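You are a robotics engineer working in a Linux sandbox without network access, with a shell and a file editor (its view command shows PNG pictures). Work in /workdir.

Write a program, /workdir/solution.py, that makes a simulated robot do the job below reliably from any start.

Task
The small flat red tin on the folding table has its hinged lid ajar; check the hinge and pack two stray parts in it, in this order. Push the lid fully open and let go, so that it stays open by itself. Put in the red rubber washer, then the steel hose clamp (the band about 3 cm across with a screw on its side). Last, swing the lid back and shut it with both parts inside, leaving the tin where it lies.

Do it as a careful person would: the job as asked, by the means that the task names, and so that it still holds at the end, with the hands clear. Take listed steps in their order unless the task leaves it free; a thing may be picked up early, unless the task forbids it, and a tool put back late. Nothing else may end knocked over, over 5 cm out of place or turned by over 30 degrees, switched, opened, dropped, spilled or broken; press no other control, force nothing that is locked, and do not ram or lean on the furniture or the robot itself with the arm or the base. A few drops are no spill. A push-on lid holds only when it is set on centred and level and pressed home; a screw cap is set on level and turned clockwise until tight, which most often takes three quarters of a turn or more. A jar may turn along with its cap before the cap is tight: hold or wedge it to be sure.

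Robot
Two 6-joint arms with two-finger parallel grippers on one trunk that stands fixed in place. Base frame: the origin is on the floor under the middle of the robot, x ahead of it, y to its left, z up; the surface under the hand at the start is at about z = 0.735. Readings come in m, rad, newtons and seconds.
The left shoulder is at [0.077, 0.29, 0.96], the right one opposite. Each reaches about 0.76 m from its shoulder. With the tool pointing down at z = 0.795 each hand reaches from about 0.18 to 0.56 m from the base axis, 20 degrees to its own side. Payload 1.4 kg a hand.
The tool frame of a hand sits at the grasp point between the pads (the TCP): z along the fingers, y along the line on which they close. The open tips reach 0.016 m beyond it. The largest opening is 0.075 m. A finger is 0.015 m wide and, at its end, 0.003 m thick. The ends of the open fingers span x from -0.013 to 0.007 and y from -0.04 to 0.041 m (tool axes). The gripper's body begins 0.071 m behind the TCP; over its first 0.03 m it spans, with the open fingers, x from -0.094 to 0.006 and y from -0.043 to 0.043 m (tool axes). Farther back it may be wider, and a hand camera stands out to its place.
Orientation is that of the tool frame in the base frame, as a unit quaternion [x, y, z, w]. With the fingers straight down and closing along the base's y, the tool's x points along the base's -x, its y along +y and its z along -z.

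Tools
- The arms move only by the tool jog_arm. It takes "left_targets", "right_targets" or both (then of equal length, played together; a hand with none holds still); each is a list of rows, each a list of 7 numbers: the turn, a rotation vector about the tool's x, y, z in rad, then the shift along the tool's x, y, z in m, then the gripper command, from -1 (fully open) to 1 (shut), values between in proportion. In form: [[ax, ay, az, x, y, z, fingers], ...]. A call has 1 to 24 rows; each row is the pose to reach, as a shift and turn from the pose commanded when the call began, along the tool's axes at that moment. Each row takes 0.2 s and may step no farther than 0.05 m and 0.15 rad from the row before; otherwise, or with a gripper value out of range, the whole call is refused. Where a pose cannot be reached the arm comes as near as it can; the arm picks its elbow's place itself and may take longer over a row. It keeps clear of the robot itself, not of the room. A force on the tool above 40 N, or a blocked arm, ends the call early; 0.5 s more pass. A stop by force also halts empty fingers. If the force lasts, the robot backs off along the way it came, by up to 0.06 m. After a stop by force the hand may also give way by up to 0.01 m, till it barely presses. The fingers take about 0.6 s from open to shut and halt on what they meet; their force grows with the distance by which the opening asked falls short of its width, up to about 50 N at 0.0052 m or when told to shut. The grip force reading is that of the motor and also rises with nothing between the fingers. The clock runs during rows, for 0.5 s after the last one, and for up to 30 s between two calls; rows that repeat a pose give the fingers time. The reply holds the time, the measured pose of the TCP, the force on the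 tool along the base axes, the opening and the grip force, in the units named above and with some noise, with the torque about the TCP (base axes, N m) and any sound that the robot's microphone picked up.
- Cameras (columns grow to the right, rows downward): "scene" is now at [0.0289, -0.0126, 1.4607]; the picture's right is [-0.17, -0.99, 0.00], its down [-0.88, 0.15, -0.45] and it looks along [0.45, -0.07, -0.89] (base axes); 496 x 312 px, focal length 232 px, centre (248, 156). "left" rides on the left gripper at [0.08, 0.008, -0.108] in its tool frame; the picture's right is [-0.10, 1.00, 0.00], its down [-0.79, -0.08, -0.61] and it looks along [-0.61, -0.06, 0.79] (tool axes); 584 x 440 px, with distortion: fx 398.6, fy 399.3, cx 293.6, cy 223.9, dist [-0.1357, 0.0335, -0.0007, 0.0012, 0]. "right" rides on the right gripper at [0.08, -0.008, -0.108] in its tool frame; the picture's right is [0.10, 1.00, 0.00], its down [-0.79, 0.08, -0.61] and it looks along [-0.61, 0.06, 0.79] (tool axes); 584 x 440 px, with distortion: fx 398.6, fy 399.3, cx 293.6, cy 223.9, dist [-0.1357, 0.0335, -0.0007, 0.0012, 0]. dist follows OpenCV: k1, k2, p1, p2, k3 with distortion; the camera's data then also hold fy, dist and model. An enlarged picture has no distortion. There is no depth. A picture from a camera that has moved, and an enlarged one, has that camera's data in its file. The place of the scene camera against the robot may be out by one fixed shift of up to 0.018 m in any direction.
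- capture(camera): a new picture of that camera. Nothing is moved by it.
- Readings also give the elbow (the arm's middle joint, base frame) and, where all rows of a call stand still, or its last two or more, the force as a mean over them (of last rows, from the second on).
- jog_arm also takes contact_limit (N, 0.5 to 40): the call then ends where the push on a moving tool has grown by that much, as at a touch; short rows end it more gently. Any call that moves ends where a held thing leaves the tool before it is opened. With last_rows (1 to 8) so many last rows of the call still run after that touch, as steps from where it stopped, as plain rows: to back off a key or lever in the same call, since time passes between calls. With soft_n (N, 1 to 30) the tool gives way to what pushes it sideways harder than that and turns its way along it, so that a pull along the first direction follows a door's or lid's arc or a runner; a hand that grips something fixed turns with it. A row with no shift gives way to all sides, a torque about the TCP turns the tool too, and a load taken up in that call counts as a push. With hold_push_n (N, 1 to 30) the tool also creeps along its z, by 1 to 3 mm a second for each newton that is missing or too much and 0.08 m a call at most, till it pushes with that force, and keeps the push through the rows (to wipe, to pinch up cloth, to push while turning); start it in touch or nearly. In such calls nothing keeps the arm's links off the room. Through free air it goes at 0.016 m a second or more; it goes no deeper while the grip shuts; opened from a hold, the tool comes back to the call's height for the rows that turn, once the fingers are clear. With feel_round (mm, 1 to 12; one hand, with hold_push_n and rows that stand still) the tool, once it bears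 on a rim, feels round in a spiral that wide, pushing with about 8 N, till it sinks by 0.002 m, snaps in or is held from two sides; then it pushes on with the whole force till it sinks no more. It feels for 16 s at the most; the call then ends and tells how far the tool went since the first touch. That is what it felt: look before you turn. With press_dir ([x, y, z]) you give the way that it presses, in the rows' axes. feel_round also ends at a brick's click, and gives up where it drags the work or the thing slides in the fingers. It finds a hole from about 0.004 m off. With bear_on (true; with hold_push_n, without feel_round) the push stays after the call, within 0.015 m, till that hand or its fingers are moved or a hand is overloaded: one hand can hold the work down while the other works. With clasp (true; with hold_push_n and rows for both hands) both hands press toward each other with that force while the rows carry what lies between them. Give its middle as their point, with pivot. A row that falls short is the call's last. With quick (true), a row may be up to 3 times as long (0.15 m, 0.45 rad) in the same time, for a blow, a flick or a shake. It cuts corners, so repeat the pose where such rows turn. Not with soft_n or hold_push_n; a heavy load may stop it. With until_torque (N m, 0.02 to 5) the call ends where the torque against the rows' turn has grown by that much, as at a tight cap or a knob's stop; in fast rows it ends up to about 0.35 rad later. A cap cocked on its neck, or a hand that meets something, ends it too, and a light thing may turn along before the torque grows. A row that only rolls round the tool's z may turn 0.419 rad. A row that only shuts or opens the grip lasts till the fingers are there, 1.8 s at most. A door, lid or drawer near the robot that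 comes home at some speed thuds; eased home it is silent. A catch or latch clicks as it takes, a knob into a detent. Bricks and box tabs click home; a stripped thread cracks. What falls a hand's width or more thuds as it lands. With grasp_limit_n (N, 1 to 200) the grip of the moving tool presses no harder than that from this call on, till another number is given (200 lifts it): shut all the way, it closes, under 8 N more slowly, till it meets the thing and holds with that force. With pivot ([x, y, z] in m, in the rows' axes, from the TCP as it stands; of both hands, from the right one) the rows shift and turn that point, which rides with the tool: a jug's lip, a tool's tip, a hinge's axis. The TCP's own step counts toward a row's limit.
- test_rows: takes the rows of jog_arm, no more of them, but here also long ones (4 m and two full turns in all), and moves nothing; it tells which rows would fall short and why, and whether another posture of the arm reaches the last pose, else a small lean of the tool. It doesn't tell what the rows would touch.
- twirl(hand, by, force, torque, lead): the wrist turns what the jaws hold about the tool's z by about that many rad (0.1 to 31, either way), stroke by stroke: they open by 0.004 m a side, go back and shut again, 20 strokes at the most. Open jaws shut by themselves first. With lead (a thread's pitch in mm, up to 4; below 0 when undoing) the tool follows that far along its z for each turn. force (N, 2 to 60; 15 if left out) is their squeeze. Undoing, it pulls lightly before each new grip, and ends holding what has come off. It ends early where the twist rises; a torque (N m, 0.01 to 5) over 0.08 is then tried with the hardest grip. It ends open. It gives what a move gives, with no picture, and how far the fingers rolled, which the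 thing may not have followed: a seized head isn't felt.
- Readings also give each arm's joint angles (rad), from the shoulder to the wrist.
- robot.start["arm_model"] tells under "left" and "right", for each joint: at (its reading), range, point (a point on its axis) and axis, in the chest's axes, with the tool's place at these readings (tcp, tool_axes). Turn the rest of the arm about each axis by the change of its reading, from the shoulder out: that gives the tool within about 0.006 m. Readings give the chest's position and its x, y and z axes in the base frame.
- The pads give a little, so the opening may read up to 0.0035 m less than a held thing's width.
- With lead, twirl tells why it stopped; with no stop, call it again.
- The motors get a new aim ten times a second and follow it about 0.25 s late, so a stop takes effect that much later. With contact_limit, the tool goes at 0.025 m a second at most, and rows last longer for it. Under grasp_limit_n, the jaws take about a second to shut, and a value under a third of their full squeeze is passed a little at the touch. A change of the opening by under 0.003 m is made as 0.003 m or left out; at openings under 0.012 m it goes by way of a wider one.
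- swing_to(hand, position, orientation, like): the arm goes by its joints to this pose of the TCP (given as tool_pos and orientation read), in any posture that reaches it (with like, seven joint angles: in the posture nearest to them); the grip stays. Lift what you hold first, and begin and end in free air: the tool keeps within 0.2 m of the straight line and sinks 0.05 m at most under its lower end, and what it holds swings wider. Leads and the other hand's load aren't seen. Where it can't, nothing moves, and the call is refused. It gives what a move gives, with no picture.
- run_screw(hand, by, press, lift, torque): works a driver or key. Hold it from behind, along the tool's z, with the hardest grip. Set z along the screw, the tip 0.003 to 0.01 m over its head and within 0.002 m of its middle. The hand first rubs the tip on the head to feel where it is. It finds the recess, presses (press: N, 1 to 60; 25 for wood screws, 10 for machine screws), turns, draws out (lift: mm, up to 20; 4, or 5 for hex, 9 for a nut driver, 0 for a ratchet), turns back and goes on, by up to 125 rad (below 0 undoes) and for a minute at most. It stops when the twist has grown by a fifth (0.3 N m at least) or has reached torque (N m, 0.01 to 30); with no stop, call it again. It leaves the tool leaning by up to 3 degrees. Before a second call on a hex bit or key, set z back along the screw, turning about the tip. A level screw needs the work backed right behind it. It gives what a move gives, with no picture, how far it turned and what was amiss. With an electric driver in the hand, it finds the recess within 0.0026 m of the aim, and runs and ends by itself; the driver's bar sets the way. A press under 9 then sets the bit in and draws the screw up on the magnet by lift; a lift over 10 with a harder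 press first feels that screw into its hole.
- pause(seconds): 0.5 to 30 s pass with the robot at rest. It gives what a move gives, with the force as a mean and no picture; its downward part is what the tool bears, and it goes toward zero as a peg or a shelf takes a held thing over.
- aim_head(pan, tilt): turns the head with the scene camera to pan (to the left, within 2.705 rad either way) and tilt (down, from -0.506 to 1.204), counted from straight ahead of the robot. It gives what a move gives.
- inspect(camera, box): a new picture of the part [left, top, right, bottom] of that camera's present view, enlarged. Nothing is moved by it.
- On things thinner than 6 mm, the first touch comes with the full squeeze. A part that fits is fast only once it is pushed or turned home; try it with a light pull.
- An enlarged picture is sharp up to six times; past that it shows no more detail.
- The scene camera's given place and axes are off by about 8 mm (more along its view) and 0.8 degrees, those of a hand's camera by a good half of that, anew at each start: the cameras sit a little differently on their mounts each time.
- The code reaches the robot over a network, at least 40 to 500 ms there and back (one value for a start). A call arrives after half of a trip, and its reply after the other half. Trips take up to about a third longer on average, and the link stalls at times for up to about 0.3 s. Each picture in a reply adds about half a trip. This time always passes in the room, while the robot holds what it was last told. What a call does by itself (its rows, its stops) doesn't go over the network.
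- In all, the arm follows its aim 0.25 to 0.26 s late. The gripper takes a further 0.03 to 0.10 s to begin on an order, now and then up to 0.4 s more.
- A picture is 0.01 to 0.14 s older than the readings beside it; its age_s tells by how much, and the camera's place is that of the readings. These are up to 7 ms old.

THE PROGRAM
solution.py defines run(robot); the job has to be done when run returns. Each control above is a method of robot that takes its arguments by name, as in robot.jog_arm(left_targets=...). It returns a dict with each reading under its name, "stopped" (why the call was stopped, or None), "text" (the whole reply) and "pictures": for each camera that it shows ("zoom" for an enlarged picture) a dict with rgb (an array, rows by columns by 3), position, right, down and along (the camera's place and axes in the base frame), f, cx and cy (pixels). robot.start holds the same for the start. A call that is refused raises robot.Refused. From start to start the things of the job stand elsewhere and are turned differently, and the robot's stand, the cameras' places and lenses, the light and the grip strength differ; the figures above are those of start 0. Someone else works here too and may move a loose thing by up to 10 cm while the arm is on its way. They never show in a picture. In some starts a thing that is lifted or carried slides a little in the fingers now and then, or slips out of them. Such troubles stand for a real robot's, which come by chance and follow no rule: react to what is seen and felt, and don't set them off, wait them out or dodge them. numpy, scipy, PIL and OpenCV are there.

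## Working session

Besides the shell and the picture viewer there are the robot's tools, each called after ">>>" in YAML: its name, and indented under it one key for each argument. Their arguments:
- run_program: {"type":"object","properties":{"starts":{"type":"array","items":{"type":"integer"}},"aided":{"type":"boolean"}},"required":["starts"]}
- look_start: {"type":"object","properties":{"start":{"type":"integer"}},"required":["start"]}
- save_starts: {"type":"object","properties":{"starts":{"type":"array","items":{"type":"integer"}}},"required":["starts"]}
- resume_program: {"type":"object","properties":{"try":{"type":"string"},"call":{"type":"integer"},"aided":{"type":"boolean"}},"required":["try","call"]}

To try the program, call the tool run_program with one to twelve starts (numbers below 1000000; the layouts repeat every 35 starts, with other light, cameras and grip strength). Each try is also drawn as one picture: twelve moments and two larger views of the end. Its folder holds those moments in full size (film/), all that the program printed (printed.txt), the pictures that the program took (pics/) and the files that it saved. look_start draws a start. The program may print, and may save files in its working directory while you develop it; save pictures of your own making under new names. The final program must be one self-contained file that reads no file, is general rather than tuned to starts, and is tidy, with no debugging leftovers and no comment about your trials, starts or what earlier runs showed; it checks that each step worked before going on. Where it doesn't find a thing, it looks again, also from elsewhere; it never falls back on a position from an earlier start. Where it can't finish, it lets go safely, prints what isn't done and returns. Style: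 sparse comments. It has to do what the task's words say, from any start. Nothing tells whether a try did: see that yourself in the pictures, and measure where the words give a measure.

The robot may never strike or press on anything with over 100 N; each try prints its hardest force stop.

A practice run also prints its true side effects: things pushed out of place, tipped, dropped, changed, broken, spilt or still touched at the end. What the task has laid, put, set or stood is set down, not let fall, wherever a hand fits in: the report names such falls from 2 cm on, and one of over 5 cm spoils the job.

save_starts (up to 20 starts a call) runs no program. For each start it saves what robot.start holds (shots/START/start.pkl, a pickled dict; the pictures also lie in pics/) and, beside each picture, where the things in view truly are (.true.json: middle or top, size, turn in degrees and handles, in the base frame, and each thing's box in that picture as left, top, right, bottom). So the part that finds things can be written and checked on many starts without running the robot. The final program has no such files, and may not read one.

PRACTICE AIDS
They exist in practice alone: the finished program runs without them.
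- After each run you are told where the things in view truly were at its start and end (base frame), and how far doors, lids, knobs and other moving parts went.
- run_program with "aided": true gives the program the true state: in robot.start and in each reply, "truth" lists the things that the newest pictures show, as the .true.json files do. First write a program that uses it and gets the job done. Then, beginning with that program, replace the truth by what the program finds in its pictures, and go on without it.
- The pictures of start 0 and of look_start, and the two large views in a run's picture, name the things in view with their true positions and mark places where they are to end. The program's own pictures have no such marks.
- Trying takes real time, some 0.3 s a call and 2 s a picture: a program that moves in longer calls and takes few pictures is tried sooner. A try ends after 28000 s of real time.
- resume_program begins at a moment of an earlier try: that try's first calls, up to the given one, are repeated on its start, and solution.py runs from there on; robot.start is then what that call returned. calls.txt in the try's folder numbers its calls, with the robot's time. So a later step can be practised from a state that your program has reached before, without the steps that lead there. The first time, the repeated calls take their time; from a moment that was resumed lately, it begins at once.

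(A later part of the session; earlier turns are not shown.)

```bash
cd /workdir; cat dev/src/03_parts.py dev/src/04_arm.py
```

```text
# ---------------------------------------------------------------- finding the parts

CELL = 0.0005


def overhead(view, points):
    """The picture as it falls on a grid of points, and where it shows them."""
    pixels = view.project(points).astype(np.float32)
    shown = cv2.remap(np.uint8(~view.hidden), pixels, None, cv2.INTER_NEAREST) > 0
    return cv2.remap(balanced(view.rgb, 0.6), pixels, None, cv2.INTER_LINEAR, borderMode=cv2.BORDER_REPLICATE), shown


def level_grid(middle, half, cell):
    steps = np.arange(-round(half / cell), round(half / cell) + 1) * cell
    return middle + np.stack(np.meshgrid(steps, steps, [0.0], indexing="ij"), -1)[:, :, 0]


def edge_field(image):
    """Edge normals as complex numbers of twice their angle, of near unit size in light and shadow alike."""
    dx, dy = np.gradient(np.log(cv2.GaussianBlur(image, (0, 0), 0.8) + 20), axis=(0, 1))
    slope = dx + 1j * dy
    return (slope**2).sum(-1) / ((np.abs(slope) ** 2).sum(-1) + 0.02**2)


def edge_match(field, points, normals):
    """For each middle, how well edges run through these points (complex, in metres) across these normals."""
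    kernel = np.zeros((101, 101), complex)
    cells = np.round(np.array([points.real, points.imag]) / CELL).astype(int) + 50
    np.add.at(kernel, tuple(np.clip(cells, 0, 100)), normals**2 / len(points))
    return cv2.filter2D(field.real, -1, kernel.real.astype(np.float32)) + cv2.filter2D(field.imag, -1, kernel.imag.astype(np.float32))


def ring_map(view, part, middle, half):
    """How much each point round the middle looks like the part lying there: grid, score, edges."""
    grid = level_grid(middle + part.height * UP, half, CELL)
    image, shown = overhead(view, grid)
    field = edge_field(image) * shown
    eye = view.position - middle
    foot, ring = part.height * complex(*eye[:2]) / eye[2], np.exp(2j * np.pi * np.arange(120) / 120)
    near = ring[(ring / foot).real > 0.2 / abs(foot)]
    far = ring[np.abs(part.bore * ring + foot) < part.bore - 0.001]
    arcs = [(0, part.radius, ring), (0, part.bore, ring[::2]), (foot, part.radius, near[::2]), (foot, part.bore, far[::2])]
    score = edge_match(field, np.concatenate([at + r * arc for at, r, arc in arcs]), np.concatenate([arc for *_, arc in arcs]))
    if part.red:
        distance = norm(level_grid(np.zeros(3), part.radius, CELL))
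        face = np.float32(np.abs(distance - (part.radius + part.bore) / 2) < (part.radius - part.bore) / 3)
        score *= cv2.filter2D(redness(image)[1], -1, face / face.sum())
    return grid, score, field


def housing_match(field, part, at):
    """How plainly a screw housing sticks out of the ring at this cell, and which way."""
    side, across = np.linspace(part.radius + 0.001, part.reach - 0.0015, 10), np.linspace(-0.006, 0.006, 14)
    points = np.r_[side + 0.0068j, side - 0.0068j, part.reach - 0.0012 + 1j * across]
    turns = np.exp(1j * np.arange(0, 360, 5) * DEG)[:, None]
    cells = turns * points / CELL + complex(*at)
    found = map_coordinates(field, [cells.real, cells.imag], order=1)
    score = (found / (turns * np.repeat([1j, 1], [20, 14])) ** 2).real.mean(1)
    return score.max(), np.angle(turns[score.argmax(), 0])


def sightings(view, part, middle, half):
    """The likeliest places of the part in a calibrated view, as (score, place, facing), the best first."""
    grid, score, _ = ring_map(view, part, middle, half + 0.02)
    peaks = np.argwhere((score == cv2.dilate(score, np.ones((21, 21)))) & (score > 0.15))
    found = []
    for peak in sorted(peaks, key=lambda peak: -score[tuple(peak)])[:8]:
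        close, fine, field = ring_map(view, part, grid[tuple(peak)] - part.height * UP, 0.034)
        at = np.array(np.unravel_index(fine[52:-52, 52:-52].argmax(), (len(fine) - 104,) * 2)) + 52
        housing, facing = housing_match(field, part, at) if part.reach > part.radius else (fine[tuple(at)], 0.0)
        found.append((0.65 * fine[tuple(at)] + 0.35 * housing, close[tuple(at)] - part.height * UP, facing))
    return sorted(found, key=lambda sighting: -sighting[0])


class Ground:
    """A map of the table within reach: where it is bare, and how high other things on it may stand."""
    CELL = 0.002
    GRID = level_grid(np.array([0.45, 0.0, TABLE]), 0.45, CELL)

    def __init__(self):
        self.colours = np.full(self.GRID.shape, np.nan)
        self.eye = self.levels = self.clutter = self.bare = None

    def add(self, view, tin):
        hidden, hull = np.uint8(view.hidden), cv2.convexHull(np.int32(view.project(tin.corners())))
        cv2.polylines(cv2.fillConvexPoly(hidden, hull, 1), [hull], True, 1, 7)
        image, shown = overhead(replace(view, hidden=hidden > 0), self.GRID)
        self.colours[shown], self.eye = image[shown], view.position

    def smoothed(self, mask, gaps, specks):
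        """The mask with gaps up to one width filled, and then without specks up to another."""
        for operation, width in [(cv2.MORPH_CLOSE, gaps), (cv2.MORPH_OPEN, specks)]:
            disc = cv2.getStructuringElement(cv2.MORPH_ELLIPSE, (int(width / self.CELL) | 1,) * 2)
            mask = cv2.morphologyEx(np.uint8(mask), operation, disc)
        return mask

    def classify(self, parts=()):
        seen = np.isfinite(self.colours[..., 0])
        colours = np.nan_to_num(self.colours) + 1
        light = colours.mean(-1) / np.percentile(colours.mean(-1)[seen], 85)
        tint = 1 - colours.min(-1) / colours.max(-1)
        bare = seen & (light > 0.55) & (tint < 0.25)
        for part in parts:
            under = norm(self.GRID - part.place) < part.reach + 0.008
            seen, bare = seen & ~under, bare | under
        # Shadows on the table are warm in tone and never quite black.
        cold = colours[..., 0] < 1.07 * colours[..., 2]
        dark = cv2.medianBlur(np.uint8(seen & ((light < 0.15) | (light < 0.42) & cold)), 3)
        things = dark | cv2.medianBlur(np.uint8(seen & (tint > 0.55) & (colours.max(-1) > 70)), 3)
        wide, boxes = self.beyond(self.smoothed(things, 0.03, 0.04)), self.beyond(self.smoothed(dark, 0.08, 0.04))
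        # A box's rim stands nearer to the camera than its picture falls on the table.
        rims = self.at(boxes, self.eye + (self.GRID - self.eye) / (1 - 0.05 / (self.eye[2] - TABLE))) - 0.005
        self.levels = [(0.012, self.beyond(self.smoothed(things, 0.01, 0))), (0.05, np.min([wide, boxes, rims], 0))]
        self.clutter = np.min([wide, boxes, self.beyond(self.smoothed(things, 0.024, 0.028))], 0)
        self.bare = -self.beyond(self.smoothed(bare, 0.01, 0))

    def beyond(self, mask):
        return self.CELL * (distance_transform_edt(mask == 0) - distance_transform_edt(mask))

    def at(self, field, points):
        cells = np.moveaxis((np.atleast_2d(points) - self.GRID[0, 0])[..., :2] / self.CELL, -1, 0)
        return map_coordinates(field, cells, order=1, mode="nearest").reshape(np.shape(points)[:-1])

    def clearance(self, points):
        return np.min([box_distance(self.at(field, points), points[..., 2] - TABLE - height) for height, field in self.levels], 0)
# ---------------------------------------------------------------- moving the arms

def read_pose(reply, name):
    return np.array(reply[name + "_tool_pos"]), Rotation.from_quat(reply[name + "_orientation"]).as_matrix()


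class Arm:
    """Moves one arm through true poses, leading each joint by what its friction holds back."""
    FRICTION = np.array([0.003, 0.011, 0.007, 0.005, 0.004, 0.004])
    STIFFNESS = np.array([80, 80, 80, 10, 10, 10])
    OUTWARD = 0.2

    def __init__(self, robot, model, name):
        self.robot, self.model, self.name, self.side = robot, model, name, SIDES[name]
        self.read(robot.start)
        self.command, self.grip, self.engaged, self.other = self.q, -1.0, False, None

    def read(self, reply):
        self.q = joints_for(self.side, *read_pose(reply, self.name))
        self.opening = reply[self.name + "_grip_width"]

    @property
    def pose(self):
        return self.model.true_links(self.name, self.q)[:2]

    def joints(self, p, R):
        return self.model.joints(self.name, p, R)

    def jog(self, rows, **options):
        reply = self.robot.jog_arm(**{self.name + "_targets": np.asarray(rows, float).tolist()}, **options)
        self.read(reply)
        self.other.read(reply)
        return reply

    def follow(self, path, pressing=False, **options):
        """Go through rows of joint readings. When pressing, the command may stay beyond what the tool touches."""
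        lead, commands = self.command - self.q, []
        for step, q in zip(np.diff(np.vstack([self.q, path]), axis=0), path):
            lead = np.clip(lead + 6 * step, -self.FRICTION, self.FRICTION)
            commands.append(q + lead)
        if np.abs(commands[0] - self.command).max() > 0.06:
            commands.insert(0, (commands[0] + self.command) / 2)
        for first in range(0, len(commands), 24):
            p0, R0, _ = links(self.side, self.command)
            chunk = np.array(commands[first:first + 24])
            p, R, _ = links(self.side, chunk)
            reply = self.jog(np.c_[turn_of(R0.T @ R), (p - p0) @ R0, np.full(len(chunk), self.grip)], **options)
            strayed = not pressing and norm(links(self.side, self.q)[0] - p[-1]) > 0.025
            if reply["stopped"] or strayed or "out of reach" in reply["text"]:
                self.command = self.q
                raise Failed(f"the {self.name} arm did not get through ({reply['stopped'] or 'it fell short'})")
            self.command = chunk[-1]
        if not pressing:
            self.command = self.q + np.clip(self.command - self.q, -self.FRICTION, self.FRICTION)

    def line(self, p, R, step, start=None):
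        p0, R0 = start or self.pose
        angle = turn_of(R0.T @ R)
        count = int(max(norm(p - p0) / step, norm(angle) / 0.09)) + 1
        share = np.arange(1, count + 1)[:, None] / count
        return self.joints(p0 + share * (p - p0), R0 @ turn(share * angle))

    def glide(self, p, R, step=0.015, **options):
        self.follow(self.line(p, R, step), **options)

    def settle(self, p, R, within=0.0015):
        for _ in range(4):
            if norm(self.pose[0] - p) < within:
                return
            self.glide(p, R, 0.01)
        if norm(self.pose[0] - p) > 0.008:
            raise Failed(f"the {self.name} hand did not get to its place")

    def loaded(self, q, force):
        """The command that bears down with this force at a posture, so that the soft joints don't creep sideways."""
        p, R, _ = links(self.side, q + np.vstack([np.zeros(6), np.eye(6) * 1e-4]))
        tip = (p + TIP * R[..., 2])[:, 2]
        return q - force * (tip[1:] - tip[0]) / 1e-4 / self.STIFFNESS

    def press(self, p, R, force):
        path = self.line(p, R, 0.004)
        load = np.linspace(path[-1], self.loaded(path[-1], force), int(2 * force) + 1)[1:]
        self.follow(np.vstack([path, load]), pressing=True)

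    def line_up(self, p, R, opening):
        """Swing to where the hand can go straight in to a pose."""
        self.set_opening(opening)
        self.travel(self.joints(p - BACK_OFF * R[:, 2], R))

    def go_in(self, p, R):
        self.engaged = True
        self.glide(p, R, 0.012)
        self.settle(p, R)

    def back_off(self, lift=0.0):
        p, R = self.pose
        self.engaged = False
        if lift:
            self.glide(p + lift * UP, R, 0.005)
        self.glide(p + lift * UP - BACK_OFF * R[:, 2], R, 0.012)

    def gaps(self, postures):
        return self.model.arm_gaps(self.other.name, self.other.q[None], self.name, postures[:, None])[0]

    def raised(self, q, height):
        """The posture, as straight above this one as the other arm allows, that has the whole hand that high over the table."""
        steps = [[-aside, lift, bend, -lift - bend, 0, 0]
                 for aside, lift, bend in product([0, 0.05, 0.1], np.arange(-30, 6) * 0.04, np.arange(-30, 16) * 0.04)]
        options = np.vstack([q, np.clip(q + steps, JOINT_LOW + 0.02, JOINT_HIGH - 0.02)])
        balls = self.model.balls(self.name, options)
        lacking = np.maximum(TABLE + height - (balls[..., 2] - BALL_RADII).min(-1), 0)
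        cost = 20 * lacking + norm(balls[:, 0, :2] - balls[0, 0, :2]) + 0.04 * norm(options - q)
        near = cost.argsort()[:400]
        return options[near[np.argmin(cost[near] + 3 * np.maximum(0.05 - self.gaps(options[near]), 0))]]

    def route(self, start, stops):
        path = [start]
        for stop in stops:
            p, R, _ = links(self.side, np.linspace(path[-1], stop, 20))
            turned = norm(turn_of(np.swapaxes(R[:-1], 1, 2) @ R[1:]))
            count = int(19 * max(norm(np.diff(p, axis=0)).max() / 0.03, turned.max() / 0.11)) + 1
            if np.abs(stop - path[-1]).max() > 1e-6:
                path += list(np.linspace(path[-1], stop, count + 1)[1:])
        return np.array(path[1:] or path)

    def travel(self, q, height=0.13):
        """Swing by the joints to a posture, keeping over whatever stands on the table and away from the other arm."""
        if np.abs(q - self.q).max() < 0.03:
            return
        high = height if min(q[0], self.q[0]) > self.OUTWARD else 0.23

        def way_up(end, aside):
            turned = np.r_[max(end[0] - aside, min(end[0], self.OUTWARD)), end[1:]]
            return [self.raised(end, height if turned[0] < end[0] else high), self.raised(turned, high)]

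        options = []
        for aside in (0, 0.25, 0.5):
            up, down = way_up(self.q, aside), way_up(q, aside)[::-1]
            path = self.route(self.q, [*up, self.raised((up[-1] + down[0]) / 2, high), *down, q])
            gap = self.gaps(path).min()
            options.append((gap - 0.01 * aside, path))
            if gap > 0.07:
                break
        self.follow(max(options, key=lambda option: option[0])[1])
        if np.abs(q - self.q).max() > 0.1:
            raise Failed(f"the {self.name} arm did not reach its posture")

    def set_opening(self, opening, **options):
        self.grip = float(np.clip(1 - 2 * opening / WIDEST, -1, 1))
        return self.jog([[0, 0, 0, 0, 0, 0, self.grip]] * 3, **options)
```

```bash
cd /workdir; cat dev/src/05_plan.py; cat dev/hook.py dev/x_thud.py
```

```text
# ---------------------------------------------------------------- planning

def shortfall(value, least, wanted):
    """A cost that is 0 from the wanted value up, 1 at the least, and steep under it."""
    lack = np.maximum(wanted - value, 0) / (wanted - least)
    return lack**2 + 30 * np.maximum(lack - 1, 0)


def awkwardness(name, q):
    """The cost of a run of postures for coming near a joint's end or the robot's own deck, for stretching and for leaning."""
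    p, R, chain = links(SIDES[name], q)
    deck = norm(np.maximum(arm_balls(p, R, chain)[..., ::2] - DECK_EDGE, 0)) - BALL_RADII
    return (shortfall(joint_room(q).min(0), 0.03, 0.2) + shortfall(deck.min((0, -1)), 0.035, 0.05)
            + shortfall(q[..., 2].min(0), 0.5, 1.0) + shortfall(-R[..., 2, 2].max(0), 0.53, 0.77))


def lid_contact(shape, angle, opening, radius, x):
    """Where (in the tin's frame) a hand of this turned shape touches the lid, and how slanted that contact is."""
    axes, sign = lid_axes(angle), 1 if opening else -1
    along, out, up = np.moveaxis(shape @ axes.T, -1, 0)

    def offset(radius, x):
        over = (out + radius < LID_LENGTH) & (out + radius > 0) & (np.abs(along + x) < TIN_HALF[0])
        face = np.where(out + radius > LID_LENGTH - 0.004, LID_INSIDE, 0.002) if opening else LID_OUTSIDE
        return sign * np.where(over, sign * (face - up), 0.1).min(-1, keepdims=True)

    slant = np.hypot((offset(radius - 0.002, x) - offset(radius + 0.008, x)) / 0.01,
                     (offset(radius, x - 0.005) - offset(radius, x + 0.005)) / 0.01)
    return HINGE + x * axes[0] + radius * axes[1] + offset(radius, x) * axes[2], slant[..., 0]


class LidPlan:
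    """Searches for a way to push the lid to an angle with one hand while, if need be, the other holds the tin down.

    A push is a row of lean, turn, place along the hinge, and the share of the lid's turn that the hand follows.
    A hold is a row of lean, turn, and the fingertips' place on the tin.
    """
    POINTS, RADII = hand_shape(0.0)
    PUSHING = np.vstack([POINTS[RADII == 0] - TIP * UP, finger_edges(0.07, 0.0015)])
    RESTING = np.vstack([finger_edges(0.03, 0.001), list(product(np.linspace(-0.0042, 0.0065, 11), [-0.0028, 0, 0.0028], [0]))])
    PUSHES = np.array([[-0.9, -0.9, -7, -0.045, 0.0], [0.9, 0.9, 7, 0.045, 0.6]])
    HOLDS = np.array([[-0.9, -0.9, -7, -0.062, -0.038], [0.9, 0.9, 7, 0.062, 0.0]])

    def __init__(self, model, ground, contents, last, random):
        self.model, self.ground, self.contents, self.random = model, ground, contents, random
        self.first, self.last, self.opening = model.tin.lid, last, last > model.tin.lid

    def headroom(self, points):
        """How far a hand stays from the table and from what stands round the tin."""
        free = np.minimum(self.ground.clearance(self.model.tin.world(points)), points[..., 2] - 0.015) - self.RADII
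        return np.where(beyond_wall(points) + self.RADII > 0.008, free, 1.0).min(-1)

    def touching(self, push, angle, gap=0.0):
        """The tool's pose when the fingers touch the lid at this angle, or are a gap short of it; and the slant."""
        tin = self.model.tin
        R = turn(tin.axes[:, 0] * push[..., 4:] * ((self.first + self.last) / 2 - angle)) @ leaning(push)
        radii = ([45, 72, 105], [0.057, 0.062, 0.059]) if self.opening else ([40, 100], [0.052, 0.059])
        shape = placed(self.PUSHING, np.zeros(3), tin.axes.T @ R)
        tip, slant = lid_contact(shape, angle, self.opening, np.interp(angle / DEG, *radii), push[..., 3:4])
        return tin.world(tip + lid_axes(angle)[2] * (-gap if self.opening else gap)) - TIP * R[..., 2], R, slant

    def resting(self, hold):
        """The tool's pose when the fingers are lowered onto the tin, and how slanted that contact is if they miss a little."""
        tin, R, spot = self.model.tin, leaning(hold), hold[..., [3, 4, 4]] * [1, 1, 0]
        edges = placed(self.RESTING, spot, tin.axes.T @ R)

        def height(x, y):
            on_rim = np.abs(beyond_wall(edges + [x, y, 0]) + 0.0006) < 0.0008
            return (np.where(on_rim, TIN_HEIGHT, TIN_FLOOR) - edges[..., 2]).max(-1)

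        z = height(0, 0)
        slips = np.tile([0.002, 0.0042], 6) * np.exp(1j * np.arange(12) * np.pi / 6)
        slant = np.mean([np.minimum(np.abs(height(slip.real, slip.imag) - z) / abs(slip), 1.5) for slip in slips], 0)
        return tin.world(spot + z[..., None] * UP) - TIP * R[..., 2], R, slant

    def rate_holds(self, name, holds):
        tin = self.model.tin
        p, R, slant = self.resting(holds)
        p = np.array([p, p + 0.01 * UP - 0.035 * R[..., 2], p + 0.01 * UP - BACK_OFF * R[..., 2]])
        points, q = tin.local(placed(self.POINTS, p[:2], R)), self.model.joints(name, p, R)
        last = self.last if self.opening else self.last - 6 * DEG
        lid = (lid_distance(points, self.first, last) - self.RADII).min((0, 2))
        cost = (12 * slant + (points[0, :, 0, 2] > 0.011) + shortfall(lid, 0.004, 0.012)
                + shortfall(self.headroom(points[0]), 0.0, 0.012) + awkwardness(name, q))
        for part in self.contents:
            cost += shortfall(norm(points[0] - tin.local(part.place)).min(-1) - part.reach, 0.003, 0.01)
        return cost, q[0]

    def rate_pushes(self, name, pushes):
        angles = np.r_[self.first, np.linspace(self.first, self.last, 4)]
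        poses = [self.touching(pushes, angle, gap) for angle, gap in zip(angles, [LEAD_IN, 0, 0, 0, 0])]
        p, R, slants = map(np.array, zip(*poses))
        points, bulky = self.model.tin.local(placed(self.POINTS, p, R)), self.RADII > 0
        backed = self.model.joints(name, p[[0, -1]] - BACK_OFF * R[[0, -1], ..., 2], R[[0, -1]])
        q = np.vstack([self.model.joints(name, p, R), backed])
        bulk = np.min([(lid_distance(at[:, bulky], angle, angle) - self.RADII[bulky]).min(-1)
                       for at, angle in zip(points, angles)], 0)
        cost = (slants.max(0) ** 2 + shortfall(bulk, 0.005, 0.015) + awkwardness(name, q)
                + shortfall(self.headroom(points).min(0), 0.0, 0.015) + 0.3 * (pushes[:, 3] / 0.044) ** 2 + pushes[:, 4] ** 2
                + shortfall((wall_distance(points) - self.RADII).min((0, 2)), 0.002, 0.003))
        lifted = backed + 0.25 * np.array([0, -1, 0, 1, 0, 0])
        return cost, np.swapaxes(np.vstack([q[[0, 2, 3, 4]], lifted]), 0, 1)

    def some(self, name, bounds, rate):
        """The better ones of many random rows that the arm can take up."""
        rows = self.random.uniform(*bounds, (12000, 5))
        rows = rows[joint_room(self.model.joints(name, self.model.tin.origin + 0.04 * UP, leaning(rows))) > -0.15][:2500]
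        return rows[np.argsort(rate(name, rows)[0])[:250]] if len(rows) else bounds

    def varied(self, rows, bounds, scale):
        steps = self.random.normal(0, scale, (12, *rows.shape)) * np.minimum(bounds[1] - bounds[0], 3)
        return np.clip(np.vstack([rows, *(rows + steps * self.random.uniform(0, 1, steps.shape))]), *bounds)

    def polished(self, name, rows, bounds, rate):
        """Each row improved by itself, so that they stay unlike each other."""
        for scale in (0.12, 0.08, 0.05, 0.03):
            options = self.varied(rows, bounds, scale)
            rows = options[rate(name, options)[0].reshape(-1, len(rows)).argmin(0) * len(rows) + np.arange(len(rows))]
        return rows

    def alone(self, name):
        pushes = self.some(name, self.PUSHES, self.rate_pushes)
        for scale in (0.1, 0.05, 0.02):
            pushes = self.varied(pushes[:12], self.PUSHES, scale)
            cost = self.rate_pushes(name, pushes)[0]
            pushes = pushes[cost.argsort()]
        return cost.min(), name, pushes[0], None, None

    def together(self, pusher, holder):
        pushes, holds = self.some(pusher, self.PUSHES, self.rate_pushes), self.some(holder, self.HOLDS, self.rate_holds)
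        holds = self.polished(holder, holds, self.HOLDS, self.rate_holds)
        for scale in (0.15, 0.12, 0.1, 0.08, 0.06, 0.04, 0.03, 0.02):
            push_cost, moving = self.rate_pushes(pusher, pushes)
            hold_cost, still = self.rate_holds(holder, holds)
            gaps = self.model.arm_gaps(holder, still, pusher, moving)
            cost = (hold_cost[:, None] + push_cost + 2 * shortfall(gaps, 0.014, 0.042)
                    + ((holds[:, 3:4] - pushes[:, 3]) / 0.06) ** 2)
            best = cost.min(1).argsort()[:10]
            holds = self.varied(holds[best], self.HOLDS, scale)
            pushes = self.varied(pushes[cost.argmin(1)[best]], self.PUSHES, scale)
        return cost.min(), pusher, pushes[0], holder, holds[0]

    def best(self):
        """The cost, the pushing hand and its push, the holding hand and its hold. Shutting from half way needs no hold."""
        plans = []
        for _ in range(3):
            plans += [self.together(*hands) if self.last else self.alone(hands[0]) for hands in permutations(SIDES)]
            plans.sort(key=lambda plan: plan[0])
            if plans[0][0] < 4:
                break
        return plans[0]


class CarryPlan:
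    """Chooses a hand, its axes and a low way to take a part to one of some spots. The jaws close level."""
    LEANS, YAWS = np.meshgrid(np.arange(-40, 41, 10) * DEG, np.arange(0, 360, 10) * DEG, indexing="ij")
    AXES = turn(YAWS[..., None] * UP) @ turn(LEANS[..., None] * [0, 1, 0]) @ DOWN
    PAD = np.array([[x, 0, TIP - depth] for depth in np.arange(0, 0.016, 0.001)
                    for x in np.arange(0.0065, -0.0047 - 0.88 * depth, -0.001)])

    def __init__(self, model, ground, part, others):
        self.model, self.ground, self.part, self.others = model, ground, part, others
        self.points, self.radii = hand_shape(part.jaws)

    def grasping(self, spot, R):
        """The tool's place with the fingertips down on the surface and the pads' middles on a part at this spot."""
        pad = placed(self.PAD, np.zeros(3), R)
        lowest = pad[..., 2].min(-1, keepdims=True)
        touching = pad[..., 2:] < lowest[..., None] + self.part.height
        return spot - np.concatenate([(pad[..., :2] * touching).sum(-2) / touching.sum(-2), lowest], -1)

    def clearance(self, points, radii):
        tin = self.model.tin
        local = tin.local(points)
        free = [self.ground.clearance(points), wall_distance(local), lid_distance(local, tin.lid, tin.lid),
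                np.where(radii > 0, local[..., 2] - 0.02, 1), *(other.distance(points) for other in self.others)]
        return (np.min(free, 0) - radii).min(-1)

    def rate(self, name, spot):
        R = self.AXES
        p = self.grasping(spot, R)
        p = np.array([p, p - 0.025 * R[..., 2], p - BACK_OFF * R[..., 2], p + 0.03 * UP])
        q = self.model.joints(name, p, R)
        cost = awkwardness(name, q) + 0.5 * (self.LEANS / 0.7) ** 2
        near = cost < 10
        cost[near] += shortfall(self.clearance(placed(self.points, p[:, near], R[near]), self.radii).min(0), 0.002, 0.012)
        return cost, q[0, ..., 5]

    def rate_pick(self, name):
        tin, part = self.model.tin, self.part
        cost, roll = self.rate(name, part.place)
        eye = self.grasping(part.place, self.AXES) + self.AXES @ (self.model.mounts[name][0] - LOOK_FROM * UP)
        sight = lid_distance(tin.local(np.linspace(part.place, eye, 20)), tin.lid, tin.lid).min(0)
        askew = np.sin(self.YAWS - part.facing) ** 2 * (part.reach > part.radius)
        return cost + 2 * np.clip(1 - sight / 0.015, 0, 1) + 2 * askew, roll

    def best(self, spots, jitter):
        """The cost, the hand, its axes at the part, and its pose at the chosen one of these (spot, cost) pairs."""
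        options = []
        for name in SIDES:
            pick, roll = self.rate_pick(name)
            for spot, extra in spots:
                put, last_roll = self.rate(name, spot)
                put += sum(shortfall(other.distance(spot) - self.part.reach, 0.002, 0.012) for other in self.others)
                cost = extra + (pick + jitter)[:, :, None] + put[:, None] + 0.3 * (roll[:, :, None] - last_roll[:, None]) ** 2
                lean, first, last = np.unravel_index(cost.argmin(), cost.shape)
                R, last_R = self.AXES[lean, [first, last]]
                options.append((cost.min(), name, R, (self.grasping(spot, last_R), last_R), spot))
        options = [(cost + self.way(name, (self.grasping(self.part.place, R), R), end)[0], name, R, end, spot)
                   for cost, name, R, end, spot in sorted(options, key=lambda option: option[0])[:5]]
        return min(options, key=lambda option: option[0])

    def way(self, name, start, end):
        """Postures from one pose to above the other: straight, or round an end of the tin, and as low as is safe."""
        tin, (first, R), (last, last_R) = self.model.tin, start, end
        a, b = tin.local(first), tin.local(last)
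        options = []
        for x, lift in product([None, -0.115, 0.115, -0.14, 0.14], [0.03, 0.045, 0.065, 0.1]):
            detour = [] if x is None else [[x, a[1], a[2]], [x, b[1], b[2]]]
            corners = np.vstack([first, tin.world(np.array([a, *detour, b])) + lift * UP])
            legs = [np.linspace(p, q, int(norm(q - p) / 0.012) + 2)[1:] for p, q in zip(corners, corners[1:])]
            angle = turn_of(last_R @ R.T)
            level = np.vstack(legs[1:])
            count = max(len(level), int(norm(angle) / 0.08))
            level = level[np.linspace(0, len(level) - 1, count).round().astype(int)]
            share = np.r_[np.zeros(len(legs[0])), np.linspace(0, 1, count)]
            p, axes = np.vstack([legs[0], level]), turn(share[:, None] * angle) @ R
            q = self.model.joints(name, p, axes)
            free = self.clearance(placed(self.points, p, axes), self.radii)[len(legs[0]):]
            options.append((shortfall(free.min(), 0.004, 0.011) + 0.5 * awkwardness(name, q) + 15 * lift + 0.01 * count, q))
        return min(options, key=lambda option: option[0])
import pickle, time, traceback
class Rec:
    def __init__(s, robot):
        s._r=robot; s.start=robot.start; s.Refused=robot.Refused; s.log=[('start',{},dict(robot.start))]; s.T={}; s.last=robot.start; s._t(robot.start)
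    def _t(s,o):
        for t in o.get('truth') or []: s.T[t['name']]=t
    def __getattr__(s,n):
        def f(**k):
            o=getattr(s._r,n)(**k); s.log.append((n,k,{a:b for a,b in o.items() if a!='pictures'})); s._t(o)
            for line in (o.get('text') or '').split('\n'):
                if 'short by' in line or 'sound' in line or 'heard' in line: LOG('  !! call',len(s.log)-1,line[:200])
            if o.get('stopped'): LOG('  !! stopped',len(s.log)-1,o['stopped'])
            if 'red tin lid' in s.T and 'hose clamp tin' in s.T:
                c=s.tin(); c0=s.__dict__.get('c0',c); d=np.array([(c.x-c0.x)*1e3,(c.y-c0.y)*1e3,(np.degrees(c.yaw-c0.yaw)+180)%360-180])
                if np.abs(d).max()>1.6: LOG('  >> tin moved',np.round(d,1),'call',len(s.log)-1,[f.name for f in traceback.extract_stack()[-6:-1]])
                s.c0=c
            if 'time_s' in o and 'left_tool_pos' in o: s.last=o
            return o
        return f
    def note(s,n,**k): s.log.append((n,k,{}))
    def tin(s):
        l=s.T['red tin lid']; t=s.T['hose clamp tin']
        return Tin(t['centre'][0],t['centre'][1],np.arctan2(-l['axis'][1],-l['axis'][0]),np.radians(l['now']))
    def save(s): pickle.dump(s.log,open('rec.pkl','wb'))
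def ts(t): return '(%.4f %.4f yaw %.1f lid %.1f)'%(t.x,t.y,(np.degrees(t.yaw)+180)%360-180,np.degrees(t.lid))
def vd(v): return dict(v.__dict__)
_acc=Model.accept
def _accept(self,view,red,guesses):
    ms=[]; f=self.fit
    def g(*a):
        r=f(*a); ms.append(round(float(r[0]),2)); return r
    self.fit=g; ok=_acc(self,view,red,guesses); del self.fit
    LOG('   fit',view.camera,ms,ts(self.tin)); return ok
Model.accept=_accept
def LOG(*a):
    with open('log.txt','a') as f: print(*a,file=f)
class Prior:
    def __init__(s,tin): s.tin=tin; s.edge=tin.corners()[:60,1].min()-0.006
    def clearance(s,P):
        d=P[...,1]-s.edge; z=P[...,2]-TABLE-0.046
        return np.hypot(np.maximum(d,0),np.maximum(z,0))+np.minimum(np.maximum(d,z),0)
def desc(tin,name,row):
    if row is None: return '-'
    R=tin.axes.T@leaning(row); b=-R[:,2]
    return '%s %s lean%2.0f@%4.0f x@%4.0f'%(name[0],np.round(row[3:]*1e3).astype(int),np.degrees(np.arccos(b[2])),np.degrees(np.arctan2(b[1],b[0])),np.degrees(np.arctan2(R[1,0],R[0,0])))
TN={'washer':'new washer','hose clamp':'hose clamp'}
def wrap(cls,name,after):
    f=getattr(cls,name)
    def g(self,*a,**k):
        o=f(self,*a,**k); after(self,o,*a,**k); return o
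    setattr(cls,name,g)
wrap(LidPlan,'best',lambda s,o: LOG('lidplan %.0f->%.0f c%.1f P %s H %s'%(s.first/DEG,s.last/DEG,o[0],desc(s.model.tin,o[1],o[2]),desc(s.model.tin,o[3],o[4]))))
wrap(CarryPlan,'best',lambda s,o,*a: LOG('carry',s.part.name,'c%.1f'%o[0],o[1],'z',np.round(o[2][:,2],2),'y',np.round(o[2][:,1],2),np.round(o[3][1][:,1],2),'to',np.round(s.model.tin.local(o[4])*1e3)))
def state(r):
    if 'red tin lid' not in r.T: return ''
    t=r.tin(); o=ts(t)
    for n in TN.values():
        if n in r.T: o+=' %s %s t%d'%(n[0],np.round(t.local(np.array(r.T[n]['centre']))*1e3).astype(int),r.T[n]['tilt'])
    return o
wrap(Arm,'press',lambda s,o,p,R,f: LOG('  press',s.name,f,np.round((s.pose[0]-p)*1e3,1),state(s.robot)))
wrap(Arm,'set_opening',lambda s,o,*a,**k: LOG('  grip',s.name,a,o[s.name+'_grip_width'],o[s.name+'_gripper_force']))

OUT=[]
def keep(J,kind,v): OUT.append((kind,vd(v),dict(J.robot.T),J.model.state.copy()))
_sight=sightings; LAST=[]
def sightings(view,part,middle,half):
    o=_sight(view,part,middle,half)
    if half<0.1: LOG('  close look',part.name,[(round(a,2),np.round((b-middle)[:2]*1e3,1).tolist()) for a,b,c in o[:2]])
    return o
_merit=Job.merit
def merit(s,part,score,place):
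    m=_merit(s,part,score,place); LAST.append((part.name,round(float(m),2),round(float(score),2),tuple(np.round(s.model.tin.local(place)[:2]*1e3).astype(int).tolist()))); return m
Job.merit=merit
def _found(s,o):
    for p in s.parts:
        L=sorted({l for l in LAST if l[0]==p.name},key=lambda l:-l[1]); me=s.model.tin.local(p.place)[:2]*1e3
        LOG('  found',p.name,'packed' if p.packed else '',[l[1:] for l in L if norm(np.array(l[3])-me)<12][:1],'rival',[l[1:] for l in L if norm(np.array(l[3])-me)>=12][:2])
    LAST.clear()
wrap(Job,'find_parts',_found)
wrap(Job,'check_tin',lambda s,o: LOG('check t=%.0f call %d'%(s.robot.last['time_s'],len(s.robot.log)-1),ts(s.model.tin),'TRUE',state(s.robot)))
_step=Job.step
def step(s):
    try: _step(s)
    except Exception as e:
        LOG('FAILED',len(s.robot.log)-1,repr(e),[(f.name,f.lineno) for f in traceback.extract_tb(e.__traceback__)[1:]],state(s.robot)); raise
Job.step=step
MOVES=[]; FITS=[]
_follow=Arm.follow
def follow(s,path,pressing=False,**k):
    q0,c0=s.q.copy(),s.command.copy(); h0=s.other.pose[0]
    try: _follow(s,path,pressing,**k)
    finally:
        if s.other.engaged and norm(s.other.pose[0]-h0)>0.0012: LOG('  >> holder moved',np.round((s.other.pose[0]-h0)@s.model.tin.axes*1e3,1),'call',len(s.robot.log)-1)
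        o=s.robot.last; MOVES.append(dict(call=len(s.robot.log)-1,name=s.name,q0=q0,c0=c0,path=np.array(path),q=s.q.copy(),c=s.command.copy(),pressing=pressing,F=o[s.name+'_force'],T=o[s.name+'_torque'],who=[f.name for f in traceback.extract_stack()[-6:-1]]))
Arm.follow=follow
_settle=Arm.settle
def settle(s,p,R,*a):
    n=len(MOVES)
    try: _settle(s,p,R,*a)
    finally:
        if len(MOVES)-n>=3: LOG('  settle',s.name,MOVES[n-1]['call'],[np.round((s.model.true_links(s.name,m['q'])[0]-p)*1e3,1).tolist() for m in MOVES[n-1:]])
Arm.settle=settle
_acc2=Model.accept
def _accept2(self,view,red,guesses):
    FITS.append((vd(view),self.state.copy(),self.spread.astype(np.float32),self.mounts,[(g.__dict__,sh) for g,sh in guesses],dict(REC[0].T) if REC else None)); return _acc2(self,view,red,guesses)
Model.accept=_accept2
REC=[]
_run=run
def run(robot):
    r=Rec(robot); t=time.process_time(); REC.append(r)
    try: _run(r)
    finally: pickle.dump(MOVES,open('moves.pkl','wb')); pickle.dump(FITS,open('fits.pkl','wb')); print('t %.0f cpu %.0f calls %d'%(r.last['time_s'],time.process_time()-t,len(r.log)))
_pl=Job.push_lid
def push_lid(s,arm,plan,push):
    if plan.last: return _pl(s,arm,plan,push)
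    f=arm.follow
    def g(rows,pressing=False,**k):
        if not pressing or len(rows)<20: return f(rows,pressing,**k)
        for ch in np.array_split(rows,len(rows)//2):
            f(ch,pressing,**k); s.robot.capture(camera='scene'); tip=s.model.tin.local(arm.pose[0]+TIP*arm.pose[1][:,2])
            LOG('  ROW tip',np.round(tip*1e3),state(s.robot)[:42],s.robot.last[arm.name+'_force'])
    arm.follow=g
    try: _pl(s,arm,plan,push)
    finally: del arm.follow
Job.push_lid=push_lid
# a drop on the way, once for each part
_carry=Job.carry; DROPPED={}
def carry(s,part,spots):
    inside=beyond_wall(s.model.tin.local(spots[0][0]))<0
    if not inside or part.name in DROPPED: return _carry(s,part,spots)
    DROPPED[part.name]=1; F=Arm.follow
    def g(arm,rows,pressing=False,**k):
        if arm.grip>0.9 and arm.opening>0.012 and DROPPED[part.name]==1 and len(rows)>5:
            DROPPED[part.name]=2; P=s.model.tin.local(arm.model.true_links(arm.name,rows)[0]); d=beyond_wall(P)
            want=np.random.default_rng(int(s.robot.last['time_s']*1000)).choice([0.05,0.02,0.008,0.0,-0.008]); k=max(int(np.argmin(np.abs(d-want)+(np.arange(len(d))<3))),3)
            F(arm,rows[:k+1]); LOG('  DROP',part.name,np.round(P[k]*1e3),'wall',round(d[k]*1e3)); arm.set_opening(0.045); arm.set_opening(0); raise Failed('dropped')
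        return F(arm,rows,pressing,**k)
    Arm.follow=g
    try: _carry(s,part,spots)
    finally: Arm.follow=F
Job.carry=carry
```

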